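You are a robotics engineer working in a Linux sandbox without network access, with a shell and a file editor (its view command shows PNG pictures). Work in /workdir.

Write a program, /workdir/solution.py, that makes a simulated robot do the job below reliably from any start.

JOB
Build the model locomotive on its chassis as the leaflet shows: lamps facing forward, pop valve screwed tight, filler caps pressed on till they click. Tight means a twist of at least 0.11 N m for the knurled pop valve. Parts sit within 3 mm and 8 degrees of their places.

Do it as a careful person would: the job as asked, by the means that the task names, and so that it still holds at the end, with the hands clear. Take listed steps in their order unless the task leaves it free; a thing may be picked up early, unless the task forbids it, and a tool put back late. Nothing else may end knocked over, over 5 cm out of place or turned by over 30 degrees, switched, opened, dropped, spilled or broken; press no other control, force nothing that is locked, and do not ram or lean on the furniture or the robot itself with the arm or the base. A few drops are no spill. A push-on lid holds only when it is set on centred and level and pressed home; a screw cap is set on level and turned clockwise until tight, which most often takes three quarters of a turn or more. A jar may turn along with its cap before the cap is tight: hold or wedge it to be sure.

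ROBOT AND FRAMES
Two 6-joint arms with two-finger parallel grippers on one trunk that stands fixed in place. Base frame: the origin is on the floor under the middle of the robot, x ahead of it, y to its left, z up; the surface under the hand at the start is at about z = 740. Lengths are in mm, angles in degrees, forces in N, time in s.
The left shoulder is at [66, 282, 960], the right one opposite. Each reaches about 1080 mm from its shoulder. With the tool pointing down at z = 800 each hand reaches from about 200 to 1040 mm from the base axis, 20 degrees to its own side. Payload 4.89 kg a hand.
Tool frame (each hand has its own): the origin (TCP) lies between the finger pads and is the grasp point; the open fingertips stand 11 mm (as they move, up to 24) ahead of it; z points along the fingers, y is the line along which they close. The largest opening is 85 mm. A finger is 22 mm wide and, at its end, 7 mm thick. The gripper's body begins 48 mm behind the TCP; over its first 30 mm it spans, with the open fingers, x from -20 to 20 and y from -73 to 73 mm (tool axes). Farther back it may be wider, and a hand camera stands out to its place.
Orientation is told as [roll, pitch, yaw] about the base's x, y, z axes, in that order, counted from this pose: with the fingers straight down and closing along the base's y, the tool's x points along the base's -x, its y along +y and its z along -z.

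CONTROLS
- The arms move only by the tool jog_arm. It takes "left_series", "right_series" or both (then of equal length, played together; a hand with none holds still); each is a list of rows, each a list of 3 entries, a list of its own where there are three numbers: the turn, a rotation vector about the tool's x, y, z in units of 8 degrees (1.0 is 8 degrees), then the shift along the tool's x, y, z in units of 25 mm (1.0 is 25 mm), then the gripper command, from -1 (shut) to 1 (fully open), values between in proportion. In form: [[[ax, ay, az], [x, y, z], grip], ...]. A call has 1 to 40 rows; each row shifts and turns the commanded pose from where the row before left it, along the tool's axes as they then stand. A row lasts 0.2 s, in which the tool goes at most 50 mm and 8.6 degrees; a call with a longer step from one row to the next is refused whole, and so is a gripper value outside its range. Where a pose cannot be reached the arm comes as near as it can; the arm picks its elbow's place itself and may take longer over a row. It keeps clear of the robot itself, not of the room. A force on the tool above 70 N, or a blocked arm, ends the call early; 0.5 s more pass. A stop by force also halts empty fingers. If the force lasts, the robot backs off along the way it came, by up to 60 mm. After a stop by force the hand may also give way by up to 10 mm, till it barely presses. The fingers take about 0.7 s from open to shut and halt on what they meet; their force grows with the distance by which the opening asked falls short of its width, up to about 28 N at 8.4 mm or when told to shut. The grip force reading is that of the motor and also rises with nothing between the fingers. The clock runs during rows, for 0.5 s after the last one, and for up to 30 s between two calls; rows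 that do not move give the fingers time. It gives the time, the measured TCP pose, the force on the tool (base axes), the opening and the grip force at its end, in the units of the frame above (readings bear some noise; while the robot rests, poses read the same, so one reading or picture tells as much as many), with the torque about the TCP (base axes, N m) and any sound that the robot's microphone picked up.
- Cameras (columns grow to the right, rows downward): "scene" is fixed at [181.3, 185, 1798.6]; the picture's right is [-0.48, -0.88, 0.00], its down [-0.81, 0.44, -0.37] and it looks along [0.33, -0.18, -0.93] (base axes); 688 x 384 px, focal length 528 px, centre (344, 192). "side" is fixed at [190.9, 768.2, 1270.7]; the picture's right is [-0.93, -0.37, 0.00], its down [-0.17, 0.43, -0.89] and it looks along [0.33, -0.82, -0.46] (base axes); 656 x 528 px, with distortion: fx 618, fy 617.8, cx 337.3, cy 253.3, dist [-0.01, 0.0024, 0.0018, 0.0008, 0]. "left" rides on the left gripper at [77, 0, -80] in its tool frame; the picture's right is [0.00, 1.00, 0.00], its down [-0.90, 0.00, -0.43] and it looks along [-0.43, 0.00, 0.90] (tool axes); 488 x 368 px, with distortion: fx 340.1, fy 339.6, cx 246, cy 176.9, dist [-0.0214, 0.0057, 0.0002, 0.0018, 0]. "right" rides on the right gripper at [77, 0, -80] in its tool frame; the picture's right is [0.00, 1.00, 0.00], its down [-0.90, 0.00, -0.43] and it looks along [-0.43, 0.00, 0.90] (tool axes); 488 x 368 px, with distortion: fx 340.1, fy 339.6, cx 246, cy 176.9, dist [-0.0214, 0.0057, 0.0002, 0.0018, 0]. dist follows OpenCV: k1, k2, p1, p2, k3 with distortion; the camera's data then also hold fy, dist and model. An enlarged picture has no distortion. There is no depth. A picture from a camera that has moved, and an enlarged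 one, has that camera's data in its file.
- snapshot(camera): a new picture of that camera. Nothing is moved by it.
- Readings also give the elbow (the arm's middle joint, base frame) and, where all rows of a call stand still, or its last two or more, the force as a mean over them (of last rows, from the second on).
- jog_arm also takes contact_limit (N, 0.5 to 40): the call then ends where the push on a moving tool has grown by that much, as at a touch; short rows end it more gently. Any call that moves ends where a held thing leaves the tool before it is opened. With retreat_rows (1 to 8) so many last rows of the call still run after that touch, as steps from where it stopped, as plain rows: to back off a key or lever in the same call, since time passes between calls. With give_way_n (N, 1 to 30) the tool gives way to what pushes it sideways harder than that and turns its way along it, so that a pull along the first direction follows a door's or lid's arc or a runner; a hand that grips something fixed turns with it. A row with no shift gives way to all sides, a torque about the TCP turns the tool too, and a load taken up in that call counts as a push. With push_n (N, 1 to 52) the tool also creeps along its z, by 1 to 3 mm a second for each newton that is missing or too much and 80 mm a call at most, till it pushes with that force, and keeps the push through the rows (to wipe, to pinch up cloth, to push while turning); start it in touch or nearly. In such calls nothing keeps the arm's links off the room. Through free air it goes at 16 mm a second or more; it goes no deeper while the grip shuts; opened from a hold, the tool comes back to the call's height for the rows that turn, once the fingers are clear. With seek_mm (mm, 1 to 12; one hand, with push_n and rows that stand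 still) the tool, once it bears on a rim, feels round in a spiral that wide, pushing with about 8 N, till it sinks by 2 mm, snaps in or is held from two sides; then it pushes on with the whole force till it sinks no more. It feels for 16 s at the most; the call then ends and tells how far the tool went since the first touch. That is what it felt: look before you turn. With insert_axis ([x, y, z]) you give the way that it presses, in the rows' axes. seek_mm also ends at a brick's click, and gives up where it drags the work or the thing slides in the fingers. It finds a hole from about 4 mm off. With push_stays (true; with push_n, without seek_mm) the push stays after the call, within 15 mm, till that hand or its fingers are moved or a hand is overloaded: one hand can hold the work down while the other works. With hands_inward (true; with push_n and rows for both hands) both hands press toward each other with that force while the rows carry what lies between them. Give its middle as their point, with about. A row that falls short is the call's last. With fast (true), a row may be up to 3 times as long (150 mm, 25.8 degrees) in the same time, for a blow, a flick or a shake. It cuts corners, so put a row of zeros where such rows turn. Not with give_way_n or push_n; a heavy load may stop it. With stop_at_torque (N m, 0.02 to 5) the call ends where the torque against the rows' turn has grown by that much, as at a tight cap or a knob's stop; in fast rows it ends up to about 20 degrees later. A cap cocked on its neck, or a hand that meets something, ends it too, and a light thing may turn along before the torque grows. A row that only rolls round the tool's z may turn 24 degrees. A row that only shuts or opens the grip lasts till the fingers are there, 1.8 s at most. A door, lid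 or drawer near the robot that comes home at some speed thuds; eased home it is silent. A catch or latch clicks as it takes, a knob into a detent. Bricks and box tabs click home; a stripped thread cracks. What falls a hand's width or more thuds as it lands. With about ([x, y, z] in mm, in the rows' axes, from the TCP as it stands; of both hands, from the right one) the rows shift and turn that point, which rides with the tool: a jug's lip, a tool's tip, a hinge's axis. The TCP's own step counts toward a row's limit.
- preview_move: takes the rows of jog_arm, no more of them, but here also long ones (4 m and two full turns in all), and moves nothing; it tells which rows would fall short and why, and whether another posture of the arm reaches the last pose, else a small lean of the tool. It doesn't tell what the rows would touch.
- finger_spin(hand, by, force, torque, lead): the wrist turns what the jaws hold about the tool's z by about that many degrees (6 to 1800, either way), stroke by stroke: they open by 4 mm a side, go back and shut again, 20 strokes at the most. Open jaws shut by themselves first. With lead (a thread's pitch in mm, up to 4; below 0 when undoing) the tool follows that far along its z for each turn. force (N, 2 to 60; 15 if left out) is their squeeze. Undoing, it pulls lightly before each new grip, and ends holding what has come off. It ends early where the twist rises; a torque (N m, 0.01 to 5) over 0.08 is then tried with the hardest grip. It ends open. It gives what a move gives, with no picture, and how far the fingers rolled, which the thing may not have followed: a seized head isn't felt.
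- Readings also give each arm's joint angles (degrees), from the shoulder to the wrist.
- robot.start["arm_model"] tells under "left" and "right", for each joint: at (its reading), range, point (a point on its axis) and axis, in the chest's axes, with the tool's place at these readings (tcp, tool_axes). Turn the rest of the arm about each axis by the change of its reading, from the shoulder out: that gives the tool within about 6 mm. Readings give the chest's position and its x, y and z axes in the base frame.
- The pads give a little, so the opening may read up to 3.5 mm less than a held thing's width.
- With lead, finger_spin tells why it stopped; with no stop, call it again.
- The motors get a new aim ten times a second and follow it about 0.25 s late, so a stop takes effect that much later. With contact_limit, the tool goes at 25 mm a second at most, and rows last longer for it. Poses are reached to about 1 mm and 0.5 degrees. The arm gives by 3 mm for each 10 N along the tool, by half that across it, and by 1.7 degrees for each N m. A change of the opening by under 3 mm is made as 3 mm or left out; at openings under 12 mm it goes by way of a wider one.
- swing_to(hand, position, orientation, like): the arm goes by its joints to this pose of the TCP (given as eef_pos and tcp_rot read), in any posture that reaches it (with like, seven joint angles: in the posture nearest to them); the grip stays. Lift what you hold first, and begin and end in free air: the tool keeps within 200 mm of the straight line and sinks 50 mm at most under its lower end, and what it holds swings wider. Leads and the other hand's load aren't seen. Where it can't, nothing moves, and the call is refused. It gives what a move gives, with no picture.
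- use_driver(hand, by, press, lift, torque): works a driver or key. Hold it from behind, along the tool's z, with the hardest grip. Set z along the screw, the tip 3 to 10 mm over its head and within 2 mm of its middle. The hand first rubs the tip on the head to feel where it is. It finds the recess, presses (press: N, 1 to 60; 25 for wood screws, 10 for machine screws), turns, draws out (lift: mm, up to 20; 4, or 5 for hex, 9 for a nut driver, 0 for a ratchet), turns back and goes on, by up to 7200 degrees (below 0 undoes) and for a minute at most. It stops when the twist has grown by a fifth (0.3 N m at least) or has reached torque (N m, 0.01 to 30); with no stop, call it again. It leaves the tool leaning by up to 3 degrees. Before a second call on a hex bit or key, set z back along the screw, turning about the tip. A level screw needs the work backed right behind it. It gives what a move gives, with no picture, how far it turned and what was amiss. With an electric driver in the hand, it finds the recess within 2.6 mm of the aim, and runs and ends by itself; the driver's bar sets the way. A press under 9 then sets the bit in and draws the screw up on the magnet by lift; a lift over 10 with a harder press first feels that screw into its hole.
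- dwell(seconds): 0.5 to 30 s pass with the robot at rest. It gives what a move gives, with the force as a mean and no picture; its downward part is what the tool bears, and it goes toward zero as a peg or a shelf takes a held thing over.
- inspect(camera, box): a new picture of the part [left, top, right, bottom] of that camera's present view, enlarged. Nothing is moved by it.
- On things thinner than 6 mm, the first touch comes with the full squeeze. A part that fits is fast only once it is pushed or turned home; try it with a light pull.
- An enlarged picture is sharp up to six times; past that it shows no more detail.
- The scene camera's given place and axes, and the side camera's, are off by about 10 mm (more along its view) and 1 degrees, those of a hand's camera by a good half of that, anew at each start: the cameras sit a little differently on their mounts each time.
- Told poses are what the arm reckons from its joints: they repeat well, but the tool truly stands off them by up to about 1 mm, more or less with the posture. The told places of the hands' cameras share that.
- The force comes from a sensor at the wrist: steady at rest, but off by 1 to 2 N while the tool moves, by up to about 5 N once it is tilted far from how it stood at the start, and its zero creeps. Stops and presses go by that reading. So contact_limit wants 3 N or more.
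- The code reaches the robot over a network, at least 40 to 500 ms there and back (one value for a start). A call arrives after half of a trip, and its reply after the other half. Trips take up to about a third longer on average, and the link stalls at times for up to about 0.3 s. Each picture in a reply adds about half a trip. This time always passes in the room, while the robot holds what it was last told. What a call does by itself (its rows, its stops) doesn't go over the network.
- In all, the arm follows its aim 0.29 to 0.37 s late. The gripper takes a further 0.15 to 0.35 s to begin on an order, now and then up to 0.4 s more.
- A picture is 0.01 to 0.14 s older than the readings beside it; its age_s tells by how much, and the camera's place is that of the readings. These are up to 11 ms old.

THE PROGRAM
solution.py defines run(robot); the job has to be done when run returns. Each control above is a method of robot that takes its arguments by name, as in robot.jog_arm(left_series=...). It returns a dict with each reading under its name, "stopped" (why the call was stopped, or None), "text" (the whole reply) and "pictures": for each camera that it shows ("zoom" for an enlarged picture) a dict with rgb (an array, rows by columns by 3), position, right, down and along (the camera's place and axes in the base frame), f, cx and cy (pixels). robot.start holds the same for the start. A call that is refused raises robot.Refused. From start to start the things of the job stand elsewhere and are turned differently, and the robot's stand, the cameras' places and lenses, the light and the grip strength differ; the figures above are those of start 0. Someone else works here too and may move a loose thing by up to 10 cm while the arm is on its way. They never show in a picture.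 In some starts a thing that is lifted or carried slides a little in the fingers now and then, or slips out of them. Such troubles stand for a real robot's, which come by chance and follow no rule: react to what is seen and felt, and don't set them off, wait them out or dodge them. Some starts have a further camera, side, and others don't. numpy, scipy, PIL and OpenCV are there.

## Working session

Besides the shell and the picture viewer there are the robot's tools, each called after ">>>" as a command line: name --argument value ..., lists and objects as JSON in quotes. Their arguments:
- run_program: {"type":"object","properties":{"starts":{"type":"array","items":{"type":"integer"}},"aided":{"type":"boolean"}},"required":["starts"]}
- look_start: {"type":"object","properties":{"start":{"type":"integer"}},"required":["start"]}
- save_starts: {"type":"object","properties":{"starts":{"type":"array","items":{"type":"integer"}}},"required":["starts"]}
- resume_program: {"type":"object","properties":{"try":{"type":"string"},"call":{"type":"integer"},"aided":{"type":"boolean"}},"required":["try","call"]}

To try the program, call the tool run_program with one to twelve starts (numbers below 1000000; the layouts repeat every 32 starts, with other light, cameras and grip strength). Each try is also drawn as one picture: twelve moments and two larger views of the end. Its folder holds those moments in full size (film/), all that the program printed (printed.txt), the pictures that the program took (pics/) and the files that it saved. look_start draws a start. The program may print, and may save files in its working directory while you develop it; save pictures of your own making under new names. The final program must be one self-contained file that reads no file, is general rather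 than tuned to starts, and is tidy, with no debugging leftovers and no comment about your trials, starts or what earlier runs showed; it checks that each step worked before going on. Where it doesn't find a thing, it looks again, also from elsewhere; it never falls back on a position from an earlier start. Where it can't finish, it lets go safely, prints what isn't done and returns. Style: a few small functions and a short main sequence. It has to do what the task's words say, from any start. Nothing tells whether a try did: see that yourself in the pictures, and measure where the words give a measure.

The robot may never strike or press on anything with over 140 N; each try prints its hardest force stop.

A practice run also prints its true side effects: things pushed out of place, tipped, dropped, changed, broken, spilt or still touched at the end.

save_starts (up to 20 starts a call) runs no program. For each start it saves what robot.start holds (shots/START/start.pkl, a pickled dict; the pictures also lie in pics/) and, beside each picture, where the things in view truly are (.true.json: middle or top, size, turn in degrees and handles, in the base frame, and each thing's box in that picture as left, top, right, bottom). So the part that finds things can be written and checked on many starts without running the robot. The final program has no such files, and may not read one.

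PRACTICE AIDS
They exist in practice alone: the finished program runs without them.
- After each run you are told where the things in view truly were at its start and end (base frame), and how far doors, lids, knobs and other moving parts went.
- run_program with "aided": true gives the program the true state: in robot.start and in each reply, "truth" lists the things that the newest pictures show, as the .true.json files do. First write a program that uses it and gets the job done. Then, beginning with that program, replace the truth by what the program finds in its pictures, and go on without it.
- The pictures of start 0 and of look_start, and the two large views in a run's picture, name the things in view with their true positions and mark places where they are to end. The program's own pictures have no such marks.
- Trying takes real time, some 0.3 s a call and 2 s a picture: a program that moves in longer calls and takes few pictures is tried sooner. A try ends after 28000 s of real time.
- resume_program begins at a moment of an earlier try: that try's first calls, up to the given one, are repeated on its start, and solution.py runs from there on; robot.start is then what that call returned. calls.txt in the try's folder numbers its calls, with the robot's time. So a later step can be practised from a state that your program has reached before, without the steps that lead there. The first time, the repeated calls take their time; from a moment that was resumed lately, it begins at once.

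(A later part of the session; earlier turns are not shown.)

```bash
cd /workdir && cat src/85_handling.py src/90_building.py; cat scene.py core.py vw.py
```

```text
# ---------------------------------------------------------------- handling parts

def grasp(bench, plan, part):
    """Closes the fingers on the part; returns the pose at which they found it."""
    hand, kind = plan.hand, part.shape
    LOG("  plan", hand.side, "cost", plan.cost, "w", plan.width, "grip", plan.grip[:3, 3], "leans", [angle_between((T @ plan.grip)[:3, 2], -Z).round() for T in (plan.start, plan.end)])
    make_way_for(bench, hand)
    hand.set_fingers(min(plan.width + 2 * FINGER_GAP, OPEN))
    tool = plan.start @ plan.grip
    above = way_out(bench, hand, tool, -tool[:3, 2], 30)
    travel(bench, hand, advanced(above, -8))
    hand.slide(above, 4.0)
    start = last_look(bench, hand, part) @ plan.start
    tool = start @ plan.grip
    hand.slide(advanced(tool, -20), 8.0)
    if not hand.slide(tool, 5.0, contact_limit=6):
        if np.linalg.norm((hand.pose - tool)[:3, 3]) > 2:
            raise Setback(f"the fingers met something on their way to the {kind.name}")
        hand.slide(advanced(hand.pose, -2))
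    hand.set_fingers(0)
    LOG("  gripped", kind.name, "opening", hand.opening, "of", plan.width, "miss", P6(inverse(tool) @ hand.pose), "F", hand.force)
    if not -4 < hand.opening - plan.width < 2:
        raise Setback(f"the fingers did not close on the {kind.name}")
    return start


def take(bench, plan, part):
    """Grips the part and lifts it clear."""
    hand, kind, start = plan.hand, part.shape, grasp(bench, plan, part)
    hand.load, hand.width = (part, centred_between_fingers(inverse(hand.pose) @ start, plan.grip)), hand.opening
    if abs(start[2, 2]) < 0.15 and start[2, 3] > bench.floor(start[:3, 3]) + 25 and kind in (DOOR, BUFFER):
        hand.slide(shifted(hand.pose, (kind.depth + 4) * start[:3, 2]), 4.0)          # out of the hole that it sticks in
    hand.slide(way_out(bench, hand, hand.pose, Z, 12), 5.0)


def last_look(bench, hand, part):
    """Makes sure that the part still lies under the fingers; returns the small motion that corrects its pose."""
    view, others = hand.view(apply(part.pose, part.shape.hull)), bench.things(part)
    T = fit_edges(part.shape, part.pose, [view], others, prior=leeway([1.5, 1.5, 0.3], [0.5, 0.5, 1.5]))
    support, count = edge_support(part.shape, T, [view], others)
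    LOG("  last look", view.index, support, count, P6(T @ inverse(part.pose))[3:], apply(T, part.shape.centre) - part.centre)
    if count > 25 and support < 0.3:
        raise Setback(f"the {part.shape.name} is no longer where it was")
    motion, part.pose = T @ inverse(part.pose), T
    return motion


def centred_between_fingers(held, grip):
    """The fingers square a part to themselves as they close."""
    closing = held[:3, :3] @ grip[:3, 1]
    squared = pose(O, aligning(closing, Y)) @ held
    return shifted(squared, -apply(squared, grip[:3, 3])[1] * Y)


def check_grip(bench, hand):
    """Looks how the part sits in the fingers, for it may have slid."""
    part, axes = hand.load[0], hand.pose[:3, :3]
    view, others = hand.view(apply(part.pose, part.shape.hull)), bench.things(part)

    def fitted(T, prior):
        T = fit_edges(part.shape, T, [view], others, prior=prior)
        return T, edge_support(part.shape, T, [view], others)[0]

    T, support = fitted(part.pose, leeway([0.5, 0.15, 0.5], [0.7, 1.5, 0.7], axes))
    LOG("  in hand", view.index, support, (apply(T, part.shape.centre) - part.centre) @ axes, turn_vector(T @ inverse(part.pose)) @ axes)
    if support < 0.55 or np.linalg.norm(apply(T, part.shape.centre) - part.centre) > 1.5:
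        sinking, pads = unit(axes[2, 1] * axes[:, 1] - Z), apply(hand.pose, (tip_reach(hand.opening) - 6) * Z)
        prior = leeway([4, 0.15, 0.7], [0.7, 8, 0.7], np.c_[sinking, axes[:, 1], np.cross(sinking, axes[:, 1])])
        guesses = [nudged(part.pose, np.r_[way * sinking, angle * axes[:, 1]], pads)
                   for way, angle in grid((0, 3, 6, 10), (0, -8, 8, -18, 18))]
        slid, slid_support = max((fitted(guess, prior) for guess in guesses), key=lambda fit: fit[1])
        LOG("  slid?", slid_support, (apply(slid, part.shape.centre) - part.centre) @ axes, turn_vector(slid @ inverse(part.pose)) @ axes)
        if slid_support > support + 0.04:
            T, support = slid, slid_support
    if support > 0.35:
        hand.load, part.pose = (part, inverse(hand.pose) @ T), T


def carry_over(bench, hand, end, way, height):
    """Brings the held part to this height over its place."""
    above = way_out(bench, hand, hand.holding_at(end), way, height + 8)
    travel(bench, hand, shifted(above, 6 * way))
    hand.slide(above, 3.0)
    check_grip(bench, hand)
    if hand_room(hand.side, hand.holding_at(end), hand.opening, bench.things(hand.load[0])) < -1:
        raise Setback(f"the {hand.load[0].shape.name} has slid too far in the fingers")


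def let_go(bench, hand, way=Z):
    """Opens the fingers and backs the hand out into free air."""
    hand.load = None
    hand.set_fingers(min(hand.opening + 2 * FINGER_GAP, OPEN))
    back = -hand.pose[:3, 2]

    def roominess(direction):
        return sum(min(spare_room(bench, hand, shifted(hand.pose, far * direction)), 2.5) for far in (3, 7, 12, 18, 26, 40))

    direction = max((back, way, Z, unit(back + way), unit(back + Z)), key=roominess)
    hand.slide(way_out(bench, hand, hand.pose, direction, 30), 6.0)


def set_down(bench, hand, end):
    """Lowers the held part on to the mat and lets it go."""
    carry_over(bench, hand, end, Z, 4)
    hand.slide(hand.holding_at(shifted(end, 6 * Z)), 5.0, contact_limit=5)
    hand.slide(hand.holding_at(shifted(end, -6 * Z)), 2.0, contact_limit=3)
    let_go(bench, hand)


def put_aside(bench, hand):
    """Sets the held part down on a free spot, turned as near as can be to the way it is held."""
    part = hand.load[0]
    spot, things = free_spot(bench, part), bench.things(part)
    up = part.pose[2, :3]
    rest = min((rest @ twin for rest in part.shape.rests for twin in part.shape.twins), key=lambda T: -T[2, :3] @ up)
    hanging = pose(O, part.pose[:3, :3]) @ pose(-part.shape.centre)
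    ends = [pose(spot + lift * Z, turn(Z, yaw)) @ T for lift in (0, 5, 10, 20) for yaw in range(0, 360, 30)
            for T in (rest, shifted(hanging, -apply(hanging, part.shape.hull)[:, 2].min() * Z))]
    set_down(bench, hand, max(ends, key=lambda T: min(hand_room(hand.side, hand.holding_at(T), hand.opening + 6, things), 1)))


def rearrange(bench, part, goal):
    """Moves a part that cannot go straight to its place to where it is handier, or else a neighbour that hems it in."""
    def gap(other):
        return room(part.pose, balls_of(part.shape), [other], 60.0)

    for thing in [part, *sorted((other for other in bench.loose if other is not part and gap(other) < 60), key=gap)]:
        if thing is not part and not examine(bench, thing):
            return bench.lose(thing)
        plan = plan_setting_down(bench, thing, goal if thing is part else pose())
        if plan:
            take(bench, plan, thing)
            return set_down(bench, plan.hand, plan.end)
    raise Setback(f"the {part.shape.name} cannot be gripped where it lies")


def recover(bench):
    """Leaves both hands empty and in free air."""
    for hand in bench.hands:
        if hand.holds:
            try:
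                hand.slide(way_out(bench, hand, hand.pose, Z, 0), 5.0, contact_limit=10)
                put_aside(bench, hand)
            except Setback as setback:
                print(f"Could not set the part down neatly: {setback}.")
        if hand.load:
            bench.lose(hand.load[0])
        if hand.load or spare_room(bench, hand, hand.pose) < 9:
            let_go(bench, hand)
# ---------------------------------------------------------------- building

TIGHT = 0.15                # N m, safely over the 0.11 that the pop valve needs


def find_seat(bench, hand, step):
    """The step's place as the hand's camera sees it from here; the chassis may have crept."""
    chassis, others = bench.chassis, bench.things(bench.chassis)
    view = hand.view(apply(bench.seat(step), grid(*[(-55, 55)] * 2, (-30, 10))))
    T = fit_edges(CHASSIS, chassis.pose, [view], others, prior=leeway([1.5, 1.5, 0.01], [0.01, 0.01, 0.4]))
    support, count = edge_support(CHASSIS, T, [view], others)
    LOG("  chassis", view.index, support, count, (apply(T, step.place[:3, 3]) - bench.seat(step)[:3, 3]), P6(inverse(bench.frame) @ T))
    if support > 0.4 and count > 40:
        bench.move_chassis(T)
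    return bench.seat(step)


def insert(bench, plan, step):
    """Sets the held part on its place, feeling for it if need be, until it has sunk home."""
    hand, kind, way = plan.hand, step.kind, plan.way
    twin, part = inverse(bench.seat(step)) @ plan.end, hand.load[0]

    def height():
        return (part.pose - end)[:3, 3] @ way - kind.proud

    for _ in range(3):
        carry_over(bench, hand, bench.seat(step) @ twin, way, kind.depth)
        end = find_seat(bench, hand, step) @ twin
        hand.slide(hand.holding_at(shifted(end, (kind.depth + 4) * way)), 5.0, contact_limit=5)
        hand.slide(hand.holding_at(shifted(end, -3 * way)), 2.0, contact_limit=4)
        LOG("    touch", P6(inverse(end) @ part.pose), "F", hand.force, "op", hand.opening)
        if height() > 1.2:
            hand.push(-way, 8, rows=8)
            LOG("    push", P6(inverse(end) @ part.pose), "F", hand.force)
        if height() > 2:
            hand.push(-way, 12, seek_mm=4)
            LOG("    seek", P6(inverse(end) @ part.pose), "F", hand.force)
        if height() <= 2:
            return
        hand.slide(shifted(hand.pose, (kind.depth + 4) * way), 4.0)
    raise Setback(f"the {kind.name} would not go on")


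def put_on(bench, step, part):
    """Puts the part on its place, or else makes it easier to get at."""
    kind, goal = step.kind, bench.seat(step)
    plan = best_plan(bench, part, goal @ kind.twins, goal[:3, 2], coaxial=kind is VALVE)
    if not plan:
        return rearrange(bench, part, goal)
    take(bench, plan, part)
    insert(bench, plan, step)
    part.pose = advanced(bench.seat(step) @ inverse(goal) @ plan.end, kind.proud)
    let_go(bench, plan.hand, plan.way)
    if not examine(bench, part, search=False):
        bench.lose(part)


def screw_tight(bench, valve):
    """Turns the valve clockwise until it has twice refused to go further."""
    valve.pose = pose(valve.pose[:3, 3], bench.chassis.pose[:3, :3])
    plan = best_plan(bench, valve, [valve.pose @ twin for twin in VALVE.twins], Z, coaxial=True)
    if not plan:
        raise Setback("the pop valve cannot be gripped for turning")
    hand, refusals = plan.hand, 0
    grasp(bench, plan, valve)
    top = hand.pose[2, 3]
    for _ in range(8):
        reply = hand.note(bench.robot.finger_spin(hand=hand.side, by=720, torque=TIGHT, lead=1.5))
        refusals = refusals + 1 if "rose to the torque" in reply["text"] else 0
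        LOG("  sunk", top - hand.pose[2, 3], hand.force)
        if refusals == 2:
            break
    valve.pose = shifted(valve.pose, (hand.pose[2, 3] - top) * Z)
    let_go(bench, hand)
    return refusals == 2


def press_home(bench, cap):
    """Presses a cap down with the shut fingertips until it clicks."""
    hand = hand_for(bench, cap.centre)
    over = apply(cap.pose, cap.shape.hull[:, 2].max() * Z) + (tip_reach(0) + 10) * Z
    tools = [pose(over, turn(Z, yaw) @ turn(Y, lean) @ DOWN) for yaw, lean in grid(range(0, 360, 15), [0])]
    tool = max(tools, key=lambda T: min(hand_room(hand.side, advanced(T, 10), 0, bench.things(cap)), 8)
               - np.linalg.norm(turn_vector(T @ inverse(hand.pose))) / 100)
    hand.set_fingers(0)
    travel(bench, hand, advanced(tool, -8))
    hand.slide(advanced(tool, 4), 3.0)
    hand.slide(advanced(tool, 14), 2.0, contact_limit=4)
    LOG("  touched", (inverse(tool) @ hand.pose)[:3, 3] - [0, 0, 10], hand.force)
    for force in (32, 45):
        if not hand.clicked:
            hand.push(-Z, force, rows=10)
    LOG("  pressed", hand.clicked, (inverse(tool) @ hand.pose)[:3, 3] - [0, 0, 10], hand.force)
    hand.slide(advanced(tool, -25))
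    cap.pose = advanced(cap.pose, -CAP.proud * hand.clicked)
    return hand.clicked


def in_place(bench, step, part, proud=0.0):
    """Whether the part, as last seen, sits well within the job's tolerances, or no more than so much too high."""
    kind, offsets = step.kind, np.linalg.inv(bench.seat(step) @ step.kind.twins) @ part.pose
    shift = apply(inverse(bench.seat(step)), part.centre) - kind.centre
    angle = (angle_between(offsets[0][:3, 2], Z) if len(offsets) == ROUND
             else min(np.linalg.norm(turn_vector(offset)) for offset in offsets))
    LOG(*["  in place?", kind.name, shift, angle] * int(np.linalg.norm(shift) < 20))
    return part in bench.loose and np.linalg.norm(shift - np.clip(shift[2], 0, proud) * Z) < 2.5 and angle < 7


def attempt(bench, step):
    """Brings a step of the leaflet as far as it can, and enters it as built once it has been seen to be right."""
    kind = step.kind
    part = find_part(bench, kind, bench.seat(step)[:3, 3])
    if not in_place(bench, step, part, kind.proud):
        bench.fastened.discard(step)
        for hand in bench.hands:
            hand.clicked = False
        put_on(bench, step, part)
    if kind.proud and step not in bench.fastened and in_place(bench, step, part, kind.proud):
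        if not (screw_tight if kind is VALVE else press_home)(bench, part):
            raise Setback(f"the {kind.name} is not fast yet")
        bench.fastened.add(step)
        if not examine(bench, part, search=False):
            bench.lose(part)
    if in_place(bench, step, part):
        bench.loose.remove(part)
        bench.built[step] = part


def carry_out(bench, step):
    for _ in range(10):
        LOG("=====", step.kind.name)
        try:
            attempt(bench, step)
        except (Setback, bench.robot.Refused) as setback:
            print(f"Trying again: {setback}.")
            LOG("SETBACK", setback)
            recover(bench)
        if step in bench.built:
            return
    raise Setback(f"the {step.kind.name} could not be put on")


def run(robot):
    bench = Bench(robot)
    try:
        get_bearings(bench)
        survey(bench)
        for step in bench.steps:
            carry_out(bench, step)
        for hand in bench.hands:
            park(bench, hand)
    except (Setback, robot.Refused) as setback:
        print(f"Stopped: {setback}.")
    undone = [step.kind.name for step in bench.steps if step not in bench.built]
    print("Not done: " + ", ".join(undone) + "." if undone else "The locomotive is built.")
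"""rebuilds bench + evidence from saved views"""
import glob
exec(open('truth.py').read()); exec(open('mock.py').read())
_D={}
def saved(run):
    if run not in _D:
        _D.clear(); _D[run]=pickle.load(open(sorted(glob.glob('/workdir/runs/'+run+'*'))[-1]+'/views.pkl','rb'))
    return _D[run]
def view_at(run,i):
    d=dict(saved(run)[i])
    if 'jpg' in d: d['rgb']=cv2.imdecode(d['jpg'],1)
    v=View(d,d['camera'],[Thing(finger_shape(round(d['opening'])),d['tool'])]); v.d=d; v.index=i; return v
def bench_at(run,i):
    d=saved(run)[i]; b=Bench(Mock(0)); b.settle(d['frame']); b.chassis.pose=d.get('chassis',d['frame']); th=[Thing(KN[n],T) for n,T in d['known']]; n=d.get('nloose',len(th))
    b.loose=th[:n]; b.built=dict(zip(b.steps,th[n:])); return b
def target(b,v,kind=None):
    c=[t for t in (*b.loose,*b.built.values()) if kind in (None,t.shape)]
    return min(c,key=lambda t:np.linalg.norm(v.project(t.centre)-v.size/2))
import build,os
os.environ.setdefault('DEVLOG','/dev/stdout')
exec(build.core()+"\n\n"+open('/workdir/devhooks.py').read())
from mont import mont
def load_views(run):
    out=[]
    for d in pickle.load(open(f'/workdir/runs/{run}/views.pkl','rb')):
        if 'jpg' in d: d['rgb']=cv2.imdecode(d['jpg'],1)
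        v=View(d,d['camera'],[Thing(finger_shape(round(d['opening'])),d['tool'])]); v.d=d; out.append(v)
    return out
"""vw.py RUN idx... : pictures (with O=1 overlays of known parts) """
import sys
from core import *
exec(open('truth.py').read())
import glob
run=sorted(glob.glob('runs/'+sys.argv[1]+'*'))[-1]; D=pickle.load(open(run+'/views.pkl','rb')); ims=[]
for i in sys.argv[2:]:
    d=D[int(i)]
    if 'jpg' in d: d['rgb']=cv2.imdecode(d['jpg'],1)
    v=View(d,d['camera'],[Thing(finger_shape(round(d['opening'])),d['tool'])])
    th=[Thing(KN[n],T) for n,T in d['known']]+([Thing(CHASSIS,d['chassis'])] if 'chassis' in d else [])
    im=overlay(v,[t for t in th if v.shows(t.centre,-200)],1,th) if os.environ.get('O') else v.rgb.copy()
    cv2.putText(im,i,(2,14),0,0.5,(255,255,0),1); ims.append(im)
mont(ims,int(os.environ.get('C',4)),'v/a.png',float(os.environ.get('S',0.8)))
```

```bash
cd /workdir && ls runs | tail -5; W=200 ./L 016_start1 | head -150
```

```text
014_start1
014_start3
015_start0
016_start0
016_start1
3#0 spotted [(array([768.28, 58.44, 821. , 0. , 0. , -45.64]), (0.87)), (array([771.73, 41.84, 821. , 0. , 0. , -45.37]), (0.69)), (array([761.06, 56.67, 821. , 0. , 0. , 134.78]), (0.47)), (array([79
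8#5 chassis 0.92 [24.71 1.97 0.6 0.38 0.28 0.99]
11#8 chassis 0.85 [7.54 -2.27 -4.46 0.71 -0.12 -0.54]
15#11 chassis 0.88 [7.75 0.67 -1.5 0.34 0. 0.43]
18#14 chassis 0.81 [10.24 -4.42 -2.49 0.48 -0.33 0.06]
23#18 chassis 0.87 [-2.08 -6.87 -0.83 -0.21 0.24 0.25]
26#21 chassis 0.81 [-0.69 -11.21 -3.61 -0.53 0.23 0.19]
27#21 calibration right [-3.93 1.35 0.14 -0.4 -0.48 -0.01 -1.12 -7.38 -0.4 -0.03 -0.39] 0.34 [785.84 34.77 821.2 -0. -0. -44.67]
34#26 chassis 0.89 [4.95 3.18 5.38 -0.01 -0.13 -0.67]
36#29 chassis 0.82 [2.18 -3.93 -2.54 0.18 0.07 -0.2 ]
40#32 chassis 0.71 [-17.54 4.16 -1.6 0.95 -0.77 0.58]
43#35 chassis 0.86 [1.1 1.8 -2.01 0.38 -0.43 0.02]
47#38 chassis 0.81 [-14.88 -4.35 -2.78 -0.27 0.58 0.09]
50#41 chassis 0.84 [-13.09 -7.95 -1.98 -0.43 0.46 0.11]
51#41 calibration left [-3.09 3.97 7.95 -0.33 0.07 -0.47 -6.59 2.42 -5.82 0.46 -0.47] 0.43 [785.01 35.97 820.76 -0. -0. -44.88]
89#91 survey 0.66 boiler 0.77 0.78 [-393. 46. -81. -0. 0. -115.]
91#91 survey 0.66 coal bunker 0.64 0.79 [-307. -42. -71. -1. -0. 0.]
94#91 survey 0.66 cab front 0.68 0.87 [-223. -45. -70. 0. 0. -0.]
95#91 survey 0.66 cab roof 0.68 0.6 [359. -138. -70. -2. 13. -19.]
98#91 survey 0.66 side tank 0.7 0.97 [-175. -179. -71. 1. 0. 12.]
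100#91 survey 0.66 side tank 0.78 0.98 [-310. -159. -71. 1. 1. 102.]
103#91 survey 0.66 smokebox 0.6 0.69 [200. 23. -71. 0. 1. -80.]
104#91 survey 0.66 smokebox door 0.59 0.47 [214. -126. -51. 15. -51. 27.]
106#91 survey 0.66 gas tank 0.62 0.92 [126. -154. -71. 0. -1. -93.]
107#91 survey 0.66 dome 0.63 0.85 [323. 56. -71. -5. -3. 108.]
108#91 survey 0.66 chimney 0.65 0.58 [268. 71. -71. 0. 3. -75.]
108#91 survey 0.66 pop valve 0.75 0.85 [-4. -88. -61. -126. -1. -128.]
110#91 survey 0.66 buffer 0.35 0.71 [378. -156. -58. -0. 6. 74.]
112#91 survey 0.66 lamp 0.66 0.41 [-100. -138. -71. 2. -0. 172.]
112#91 survey 0.66 lamp 0.81 0.61 [-269. -203. -72. 53. -78. 58.]
114#91 survey 0.66 filler cap 0.74 0.88 [-82. -95. -71. -2. -1. -45.]
115#91 survey 0.66 filler cap 0.75 0.9 [-140. -84. -71. 2. 0. 30.]
118#91 survey 0.0 coal bunker 0.74 0.82 [-307. -45. -71. 0. -0. -0.]
123#91 survey 0.0 smokebox 0.59 0.69 [199. 22. -71. -2. 1. -80.]
124#91 survey 0.0 smokebox door 0.61 0.47 [214. -127. -51. 17. -51. 30.]
126#91 survey 0.0 gas tank 0.62 0.92 [126. -154. -71. -1. -0. 46.]
128#91 survey 0.0 dome 0.62 0.86 [323. 56. -71. -5. -3. 109.]
129#91 survey 0.0 chimney 0.65 0.58 [268. 71. -71. -2. 3. -150.]
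130#91 survey 0.0 buffer 0.7 0.64 [121. -111. -64. -66. 50. -79.]
130#91 survey 0.0 buffer 0.36 0.66 [368. -189. -51. -13. 9. 67.]
130#91 ===== side tank
146#99 examined side tank left 45 0.86 0.94 [-0. -0.1 -0.6 -0.8 0.2 0.1]
147#99 plan left cost 0.96 w 23.6 grip [-0. 0. 30.13] leans [(1.0), (0.0)]
150#104 last look 46 0.84 198 [-0. 0.02 -0.02] [0.32 0.4 -0. ]
152#107 gripped side tank opening 24.0 of 23.6 miss [0.45 0.39 -0.14 -0.31 -0.02 0.11] F [-0.2 0.4 -0.5]
158#112 in hand 47 0.73 [-0. 0.04 0.08] [0.22 -0.13 0.13]
158#113 chassis 48 0.71 74 [0.82 -0.17 0. ] [0.63 0.45 0. 0. 0. -0.11]
161#115 touch [-0.06 0.29 0.62 0.03 -0.03 -0.02] F [-0.3 -0.7 1. ] op 24.0
169#124 examined side tank left 50 0.87 0.65 [-0.5 0.7 0.4 0.4 -0. 0. ]
169#124 in place? side tank [-0.53 0.59 0.36] 0.39
169#124 ===== side tank
174#130 examined side tank left 52 0.9 0.93 [0.7 -0.2 -0.2 -1.2 0.3 -0.1]
174#130 plan left cost 0.98 w 23.6 grip [-0. 0. 30.13] leans [(0.0), (0.0)]
178#135 last look 53 0.77 197 [0.03 0.01 0.06] [0.13 -1.01 -0. ]
180#138 gripped side tank opening 24.0 of 23.6 miss [0.12 0.07 0.67 0.06 0.23 -0.04] F [-0.4 0.1 -0.1]
186#143 in hand 54 0.83 [0.11 0.01 0.1 ] [0.06 0.05 0.08]
186#144 chassis 55 0.65 51 [-0.1 0.16 0. ] [0.44 0.5 0. -0. 0. -0.11]
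189#146 touch [-0. 0.18 0.8 0.13 -0.22 -0.28] F [0.5 -0.5 -0.3] op 24.0
196#155 examined side tank left 57 0.89 0.97 [-0.5 0.2 0.8 0.9 0. -0.2]
196#155 in place? side tank [-0.52 -0.13 0.84] 0.94
196#155 ===== filler cap
201#161 examined filler cap left 59 0.88 0.98 [-1. 0.8 -0. 1.8 1.6 1.4]
203#161 plan left cost 1.9 w 16.0 grip [-0. 0. 27.35] leans [(0.0), (0.0)]
206#166 last look 60 0.87 77 [-0. -0.01 -0. ] [0.22 0.58 0. ]
209#169 gripped filler cap opening 15.5 of 16.0 miss [-0.25 -0.55 -0.24 -0.16 0.32 -0.03] F [-0.2 0.3 -0.4]
216#174 in hand 61 0.73 [0.09 0.09 0.04] [0.02 -0.11 0. ]
217#175 chassis 62 0.83 278 [0.17 0.36 0. ] [0.27 0.87 0. -0. 0. -0.17]
219#177 touch [-0.22 -0.35 5.97 -0.05 0.25 0.05] F [-0.1 0.4 -0.3] op 15.5
222#178 < jog_arm {'push_n': 8, 'insert_axis': [-0.01, 3.85e-07, 0.99]} {'heard': 'snap'} | heard: snap
222#178 push [-0.43 -0.16 1.37 -0.15 0.25 0.05] F [-0.5 0.5 7.8]
233#187 examined filler cap left 64 0.91 0.4 [-1. 0.4 -0.1 0.2 -0.1 -2.6]
233#187 in place? filler cap [-0.68 -0.85 1.91] 0.19
237#192 touched [-0.03 0.38 1.6 ] [-0.4 0.6 0.3]
237#192 pressed True [-0.03 0.38 1.6 ] [-0.4 0.6 0.3]
245#200 examined filler cap left 66 0.85 0.34 [-0.5 0.5 1.5 0.3 0.1 0.4]
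245#200 in place? filler cap [-1.24 -1.18 1.39] 0.46
245#200 ===== filler cap
250#206 examined filler cap left 68 0.7 0.96 [-0.6 -0.1 0.5 -1.4 0.9 73.2]
251#206 plan left cost 1.92 w 16.0 grip [-0. 0. 27.35] leans [(0.0), (0.0)]
255#211 last look 69 0.9 79 [0.01 0.02 0. ] [0.37 -0.08 -0.01]
257#214 gripped filler cap opening 15.5 of 16.0 miss [0.16 0.32 -0.07 -0.33 -0.21 -0.14] F [-0.9 0.7 -0.2]
267#219 in hand 70 0.87 [-0.42 -0.07 -0.24] [0.01 0.05 -0. ]
267#220 chassis 71 0.85 263 [-0.79 -0.94 0. ] [0.33 -0.35 0. -0. 0. -0.13]
270#222 touch [0.41 0.47 5.26 -0.05 0.21 0.25] F [0. -0.5 -1.2] op 15.5
272#223 push [-0.22 0.53 2.46 0.05 0.31 0.25] F [-1.5 0.7 7. ]
274#224 < jog_arm {} {'heard': 'snap'} | heard: snap
281#232 examined filler cap left 73 0.8 0.5 [-0.2 -0.1 0.9 -0.1 1.4 -2. ]
281#232 in place? filler cap [-0.1 0.02 2.87] 1.42
285#237 touched [-0.12 0.49 1.35] [-0.7 0.1 -0.2]
285#237 pressed True [-0.12 0.49 1.35] [-0.7 0.1 -0.2]
293#245 examined filler cap left 75 0.84 0.44 [-0.6 0. 1.8 -0.7 -0.8 2.1]
293#245 in place? filler cap [-0.15 0.67 2.66] 0.99
293#245 ===== filler cap
301#251 examined filler cap left 77 0.75 0.43 [0.3 -0.3 0.7 0.5 -0.3 -0.7]
301#251 in place? filler cap [-0.39 0.31 3.33] 0.37
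301#251 in place? filler cap [-0.39 0.31 3.33] 0.37
301#251 ===== filler cap
307#257 examined filler cap left 79 0.91 0.45 [-0.1 -0.2 -0.8 0.3 -0.2 -0.7]
307#257 in place? filler cap [-0.69 0.38 2.56] 0.08
307#257 in place? filler cap [-0.69 0.38 2.56] 0.08
307#257 ===== filler cap
313#263 examined filler cap left 81 0.93 0.45 [0. -0.1 0.4 -0.1 -0.1 -2.4]
313#263 in place? filler cap [-0.76 0.32 2.94] 0.13
313#263 in place? filler cap [-0.76 0.32 2.94] 0.13
313#263 ===== filler cap
318#269 examined filler cap left 83 0.91 0.46 [0.1 0.2 -0.2 0.1 0. -0.4]
318#269 in place? filler cap [-0.61 0.27 2.69] 0.01
318#269 in place? filler cap [-0.61 0.27 2.69] 0.01
318#269 ===== filler cap
324#275 examined filler cap left 85 0.83 0.44 [-0.3 0. -0. 0.4 0.8 2.8]
324#275 in place? filler cap [-0.66 0.51 2.64] 0.9
324#275 in place? filler cap [-0.66 0.51 2.64] 0.9
324#275 ===== filler cap
329#281 examined filler cap left 87 0.87 0.44 [0.2 -0. 0. 0.2 -0.5 -2.8]
329#281 in place? filler cap [-0.7 0.35 2.68] 0.67
329#281 in place? filler cap [-0.7 0.35 2.68] 0.67
329#281 ===== filler cap
335#287 examined filler cap left 89 0.92 0.45 [-0.2 -0. -0. -0.6 -0. 2.5]
335#287 in place? filler cap [-0.72 0.56 2.65] 0.26
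335#287 in place? filler cap [-0.72 0.56 2.65] 0.26
335#287 ===== filler cap
341#293 examined filler cap left 91 0.91 0.45 [0.3 -0. -0.1 0. -0.2 1.2]
341#293 in place? filler cap [-0.67 0.28 2.56] 0.11
341#293 in place? filler cap [-0.67 0.28 2.56] 0.11
341#293 ===== filler cap
346#299 examined filler cap left 93 0.92 0.45 [-0.2 0. 0.2 -0. 0.1 4.1]
346#299 in place? filler cap [-0.71 0.49 2.72] 0.18
346#299 in place? filler cap [-0.71 0.49 2.72] 0.18
```

```bash
cd /workdir && cat truth.py mock.py t12.py t19.py; ls runs/016_start1; cat runs/016_start1/printed.txt | head -20
```

```text
import json
def true_frame(n):
    o={0:(580,-80),6:(580,-80),10:(580,-80),3:(430,-80),4:(580,-30),8:(580,-30),5:(630,-80),9:(630,-80),11:(680,20),13:(680,70),14:(480,-30),15:(630,-30)}
    return pose([*o[n],821],turn(Z,-90)) if n in o else pose([785,35,821],turn(Z,-45))
def true_things(n):
    out={}
    for c in('scene','left','right','side'):
        f=f'/workdir/shots/{n}/pics/000_{c}.true.json'
        if os.path.exists(f):
            for t in json.load(open(f))['things']: out[t['name'],tuple(t['centre'])]=t
    return list(out.values())
NAMES={'black smokebox':SMOKEBOX,'brass dome':DOME,'cab front':FRONT,'cab roof':ROOF,'coal bunker':BUNKER,'copper capped chimney':CHIMNEY,'front buffer':BUFFER,'green boiler':BOILER,'red gas tank':GAS,'side tank':TANK,'smokebox door':DOOR,'tank filler cap':CAP,'white head lamp':LAMP}
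KN={k.name:k for k in [s.kind for s in leaflet_steps()]}
CN='GREEN RED BRASS COPPER WHITE BLACK SLATE STEEL WOOD MAT'.split()
def render(view,things,step=2):
    px=grid(range(0,view.size[1],step),range(0,view.size[0],step))[:,::-1]
    rays=unit(np.c_[(px-view.middle)/view.f,np.ones(len(px))])@view.camera[:3,:3].T
    D=np.full(len(rays),np.inf); C=np.full(len(rays),-1); I=np.full(len(rays),-1)
    for i,t in enumerate(things):
        d,c=t.hits(view.eye,rays); m=d<D; D[m]=d[m]; C[m]=c[m]; I[m]=i
    sh=view.rgb[::step,::step].shape[:2]
    return D.reshape(sh),C.reshape(sh),I.reshape(sh)
"""kinematic stand-in for the robot, for testing planners offline"""
class Mock:
    class Refused(Exception): pass
    def __init__(s,n):
        s.start=pickle.load(open(f'/workdir/shots/{n}/start.pkl','rb')); s.st={k:v for k,v in s.start.items() if k not in('pictures','arm_model')}; s.held={}; s.calls=0; s.rows=0
        s.T={h:pose(s.st[h+'_eef_pos'],Rotation.from_euler('xyz',s.st[h+'_tcp_rot'],degrees=True).as_matrix()@DOWN) for h in MIRROR}
    def preview_move(s,**k): return {'text':'every row is in reach'}
    def jog_arm(s,**k):
        s.calls+=1
        for h in MIRROR:
            for r,t,g in k.get(h+'_series',[]):
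                assert np.linalg.norm(r)*8<=8.6 and np.linalg.norm(t)*25<=50,(r,t)
                s.T[h]=s.T[h]@pose(np.array(t)*25,Rotation.from_rotvec(np.array(r)*8,degrees=True).as_matrix()); s.st[h+'_opening']=max(85*(g+1)/2,s.held.get(h,0)); s.rows+=1
            s.st[h+'_eef_pos']=s.T[h][:3,3].tolist(); s.st[h+'_tcp_rot']=Rotation.from_matrix(s.T[h][:3,:3]@DOWN).as_euler('xyz',degrees=True).tolist()
        s.st['text']=''; s.st['stopped']=None
        return dict(s.st)
import sys
from core import *
exec(open('truth.py').read()); exec(open('mock.py').read())
for run in sys.argv[1:]:
    n=int(run.split('start')[1]); V0=load_views(run); V=V0[6:22]+V0[28:]; F=V[-1].d['frame']; off=F[:3,3]-true_frame(n)[:3,3]
    bench=Bench(Mock(n)); bench.settle(F)
    casts={s:Evidence(V0[0 if s=='right' else 22],bench.things()).cast for s in MIRROR}
    E=[Evidence(v,bench.things(),casts[v.d['side']]) for v in V]; TT=true_things(n); kinds=[s.kind for s in leaflet_steps()]; print(run); t00=time.time()
    for k in LARGEST_FIRST:
      for _ in range(kinds.count(k)):
        t0=time.time(); s=locate(bench,k,E)
        if not s: print(k.name,'none'); continue
        th=s.part; d=[np.linalg.norm(np.array(t['centre'])+off-th.centre) for t in TT]; i=np.argmin(d); t=TT[i]
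        tilt=angle_between(th.pose[:3,2],Z); yaw=np.degrees(np.arctan2(th.pose[1,0],th.pose[0,0])); per=360/len(k.twins); dy=(yaw-t['yaw']+per/2)%per-per/2
        bad=(k is not VALVE and d[i]>3 and not(k is CAP and d[i]>25)) or (k not in(DOOR,BUFFER,VALVE) and d[i]<25 and abs(tilt-t['tilt'])>8) or (abs(dy)*(per>20)>8 and t['tilt']<45) or s.support<.55 or s.match<.4
        if bad or os.environ.get('ALL'): print('  %-15s sup %.2f match %.2f merit %6.0f  d %5.1f %s tilt %3.0f/%3.0f dyaw %4.0f  %.1fs'%(k.name,s.support,s.match,s.merit,d[i],'' if NAMES[t['name']] is k else t['name'],tilt,t['tilt'],dy*(per>20),time.time()-t0))
        bench.loose.append(th)
        for e in E: e.add(th)
    print('  time',round(time.time()-t00))
"""re-runs close-up locate on all examine pairs of a run: t19.py RUN"""
import core,sys
from core import *
exec(open('scene.py').read())
run=sys.argv[1]; D=saved(run)
if run=='013':
    log=open(glob.glob('runs/013*')[0]+'/log.txt').read(); import re
    pairs=[(int(a),int(b)) for a,b in re.findall(r'views \[(\d+), (\d+)\]',log)]
else: pairs=[(i-1,i) for i in range(1,len(D)) if 'examine' in D[i]['by'] and 'examine' in D[i-1]['by'] and (i+1==len(D) or 'examine' not in D[i+1]['by'])]
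for idx in pairs:
    b=bench_at(run,idx[-1]); V=[view_at(run,i) for i in idx]; p=target(b,V[-1]); t0=time.time()
    cast=V[0].d.get('cast'); 
    if cast is None: cast=Evidence(view_at(run,0 if V[0].d['side']=='right' else 6),bench_at(run,0).things()).cast
    E=[Evidence(v,b.things(p),cast) for v in V]
    s=locate(b,p.shape,E,[p.pose],p,search=not(p.centre[2]>800)); d=[inverse(p.pose@tw)@s.part.pose for tw in p.shape.twins]
    print(idx,'%-15s %.2f %.2f  moved %.1f turned %.0f tilt %.0f  %.1fs'%(p.shape.name,s.support,s.match,np.linalg.norm(s.part.centre-p.centre),min(np.linalg.norm(turn_vector(x)) for x in d) if len(d)<24 else angle_between(p.pose[:3,2],s.part.pose[:3,2]),angle_between(s.part.pose[:3,2],Z),time.time()-t0))
calls.txt
film
film.png
log.txt
pics
printed.txt
solution.py
views.pkl
Stopped: the filler cap could not be put on.
Not done: filler cap, boiler, smokebox, chimney, dome, pop valve, smokebox door, gas tank, coal bunker, cab front, cab roof, buffer, buffer, lamp, lamp.
```

```bash
cd /workdir && W=170 ./L 016_start0 | grep -v "survey" | sed -n '16,140p' | grep -v "examined\|last look"
```

```text
147#90 ===== side tank
163#99 plan left cost 1.32 w 23.6 grip [-0. 0. 30.13] leans [(15.0), (0.0)]
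169#107 gripped side tank opening 23.9 of 23.6 miss [0.4 -0.3 -0.75 0.14 -0.38 -0.28] F [-1.1 -1.5 0.5]
175#112 in hand 47 0.52 [-0.03 -0.04 -0.03] [-0.14 -0.08 -0.32]
175#112 slid? 0.54 [0. -0.04 -0.25] [-0.13 -0.23 -0.32]
176#113 chassis 48 0.67 83 [-0.82 -0.13 0. ] [0.03 -0.82 0. -0. -0. -0.13]
179#115 touch [0.04 0.19 0.8 -0.14 -0.13 0.12] F [-0.1 -0.2 0.7] op 23.9
186#124 in place? side tank [-0.01 0.17 0.59] 0.68
186#124 ===== side tank
193#130 plan left cost 1.22 w 23.6 grip [-0. 0. 30.13] leans [(0.0), (0.0)]
196#135 SETBACK the side tank is no longer where it was
196#135 ===== side tank
208#148 plan left cost 1.21 w 23.6 grip [-0. 0. 30.13] leans [(0.0), (0.0)]
213#156 gripped side tank opening 23.9 of 23.6 miss [0.09 0.28 0.69 -0.07 0.01 0.34] F [-0.9 -0.5 0.1]
220#161 in hand 59 0.49 [0.2 -0.02 0.04] [-0.08 -0.18 -0.04]
221#161 slid? 0.66 [0.93 -0.03 -0.65] [-0.12 -0.68 -0.11]
222#162 chassis 60 0.63 55 [0.37 -0.26 0. ] [0.31 -0.45 0. -0. 0. -0.15]
225#164 touch [-0. -0.31 1.12 -0.15 -0.11 0.28] F [-0.2 0.7 0.4] op 23.9
233#173 in place? side tank [-0.29 -0.02 0.44] 0.52
233#173 ===== filler cap
242#179 plan right cost 1.84 w 16.0 grip [-0. 0. 27.35] leans [(1.0), (0.0)]
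254#190 gripped filler cap opening 16.1 of 16.0 miss [-0. 0.47 -0.33 -0.08 -0.26 -0. ] F [0.4 1.3 2. ]
261#195 in hand 66 0.84 [0.04 0.07 0.03] [0.05 -0.09 -0. ]
261#196 chassis 67 0.82 276 [0.46 0.06 0. ] [0.3 0.01 0. -0. -0. -0.09]
264#198 touch [-0.61 0.29 2.93 -0. 0.07 0.16] F [1.1 0.3 1.1] op 16.1
271#207 in place? filler cap [0.09 0.16 2.1 ] 0.14
275#212 touched [0.32 -0.38 0.88] [0.9 0. 0.4]
278#213 < jog_arm {'push_n': 32, 'insert_axis': [-0.00, -0.00, 0.99]} {'heard': 'snap'} | heard: snap
278#213 pressed True [0.33 -0.69 2.18] [-4.6 -0.8 32.2]
285#221 in place? filler cap [0.21 0.16 1.4 ] 0.51
285#221 ===== filler cap
291#227 plan right cost 2.22 w 16.0 grip [-0. 0. 27.35] leans [(1.0), (0.0)]
298#235 gripped filler cap opening 16.1 of 16.0 miss [0.19 -0.07 -0.78 0.01 0.04 -0.4 ] F [0.9 -0.1 0.2]
304#240 in hand 75 0.87 [-0.13 -0.07 -0.08] [-0.04 -0.02 -0. ]
305#241 chassis 76 0.81 124 [-0.28 0.28 0. ] [0.01 -0.27 0. -0. -0. -0.09]
308#243 touch [-0.32 0.41 2.2 -0.36 0.13 0.15] F [1. -0.5 0.8] op 16.1
315#252 in place? filler cap [-0.03 0.19 2.23] 0.25
318#257 touched [-0.26 0.08 0.99] [0.5 -0.2 1. ]
321#258 < jog_arm {'push_n': 32, 'insert_axis': [0.00, 0.0, 0.99]} {'heard': 'snap'} | heard: snap
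321#258 pressed True [-0.56 0.36 2.29] [-5.5 -3.8 32.5]
327#266 in place? filler cap [0.06 0.56 0.56] 0.89
327#266 ===== boiler
339#274 plan left cost 2.74 w 59.9 grip [-1.05 0. 78.5 ] leans [(1.0), (0.0)]
346#282 gripped boiler opening 59.6 of 59.9 miss [0.11 0.52 0.49 0.27 0.31 -0.08] F [0.4 -0.1 0.9]
351#287 in hand 84 0.68 [-0.03 -0.03 0.03] [-0.14 -0.27 0.06]
352#288 chassis 85 0.75 177 [0.39 0.09 0. ] [-0.08 0.14 0. -0. -0. -0.28]
354#290 touch [0.29 -0.12 0.9 0.09 -0.04 0.04] F [-0.1 -0.3 -1.9] op 59.6
361#299 in place? boiler [0.26 0.15 0.79] 0.52
361#299 ===== smokebox
371#307 plan right cost 1.12 w 54.0 grip [-0. 0. 43.03] leans [(0.0), (0.0)]
378#315 gripped smokebox opening 53.6 of 54.0 miss [0.25 -0.18 0.41 -0.12 -0.16 0.23] F [0.6 0.1 -0.3]
382#320 in hand 91 0.51 [0.21 0.04 0.13] [0.07 -0.32 0.1 ]
383#320 slid? 0.55 [1.09 0.03 -0.3 ] [0.11 -1.32 0.02]
384#321 chassis 92 0.92 60 [-0.04 -0.2 0. ] [0.12 -0.03 0. -0. -0. -0.19]
387#323 touch [-0.47 -0.57 1.39 0.07 -0.03 -0.01] F [0.8 0.4 -2.1] op 53.6
388#324 push [-0.62 -0.2 1.19 0.17 -0.23 -0.01] F [-0.7 0. 6. ]
406#339 in place? smokebox [-0.43 0.08 0.67] 0.33
406#339 ===== chimney
413#345 plan right cost 2.38 w 23.0 grip [-0. 0. 54.6] leans [(0.0), (0.0)]
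417#353 gripped chimney opening 21.6 of 23.0 miss [0. 0.01 -0.16 -0.21 0.05 -0. ] F [0.6 -0.1 0.1]
423#358 in hand 100 0.81 [-0.08 0.06 -0.05] [0.42 0.07 -0. ]
423#359 chassis 101 0.91 87 [-0.11 0.07 0. ] [0.05 -0.26 0. -0. -0. -0.11]
426#361 touch [-0.27 0.63 0.56 0.54 0.1 -0.13] F [1. 0.1 0. ] op 21.6
433#370 in place? chimney [-0.04 0.46 0.46] 0.21
433#370 ===== dome
441#376 plan right cost 1.2 w 28.0 grip [-0. 0. 29.26] leans [(0.0), (0.0)]
449#385 gripped dome opening 27.6 of 28.0 miss [0. 0.23 0.05 0.07 -0.28 0.07] F [0.5 0.2 0.1]
457#391 in hand 107 0.71 [-0.11 0.08 -0.14] [-0.16 -0.15 -0. ]
458#392 chassis 108 0.91 91 [0.06 -0.13 0. ] [0.18 -0.2 0. -0. -0. -0.12]
462#394 touch [-0.18 0.46 1.22 -0. 0.19 0.03] F [0.8 0.2 0.4] op 27.6
465#395 push [-0.18 0.51 1.12 0.1 0.19 0.03] F [-0.7 -0.7 6.8]
475#404 in place? dome [-0.42 0.67 1.14] 0.14
475#404 ===== pop valve
487#410 plan right cost 2.35 w 19.8 grip [-0. 0. 28.94] leans [(0.0), (0.0)]
494#418 gripped pop valve opening 20.0 of 19.8 miss [-0. 0.47 -0.27 -0.26 -0.32 0.15] F [0.8 -0.1 -0.3]
501#423 in hand 114 0.72 [0.17 0.01 0.16] [0.09 -0.39 -0. ]
502#424 chassis 115 0.92 32 [0.62 -0.03 -0. ] [0.21 0.43 0. -0. -0. -0.09]
505#426 touch [0.3 0.1 4.91 -0.33 -0.23 -0.13] F [0.7 0.4 0.5] op 20.0
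515#435 in place? pop valve [-0.24 -0.15 4.34] 0.77
519#435 plan right cost 1.53 w 19.8 grip [-0. 0. 25.44] leans [(0.0), (0.0)]
527#443 gripped pop valve opening 20.0 of 19.8 miss [0.48 -0.2 -0.46 -0.35 -0.24 0.09] F [1.2 0.1 0.3]
559#444 < finger_spin {'hand': 'right', 'by': 720, 'torque': 0.15, 'lead': 1.5} {'fingers rolled': 720.0, 'strokes': 5} | fingers rolled: 720.0 / strokes: 5
559#444 sunk 2.6 [0.5 0.2 -0.2]
587#445 < finger_spin {'hand': 'right', 'by': 720, 'torque': 0.15, 'lead': 1.5} {'stopped': 'the twist at the wrist rose to the torque asked for', 'fingers rolled': 361.0
587#445 sunk 3.6 [0.8 0.2 -0.6]
596#446 < finger_spin {'hand': 'right', 'by': 720, 'torque': 0.15, 'lead': 1.5} {'stopped': 'the twist at the wrist rose to the torque asked for', 'fingers rolled': 1.0, 
596#446 sunk 3.6 [0.4 -0.1 -0.2]
605#455 in place? pop valve [-0.79 0.76 0.92] 1.23
```

```bash
cd /workdir && O=1 C=4 S=0.7 python3 vw.py 016_start1 63 64 65 66 72 73 74 75
```

```text
(no output)
```

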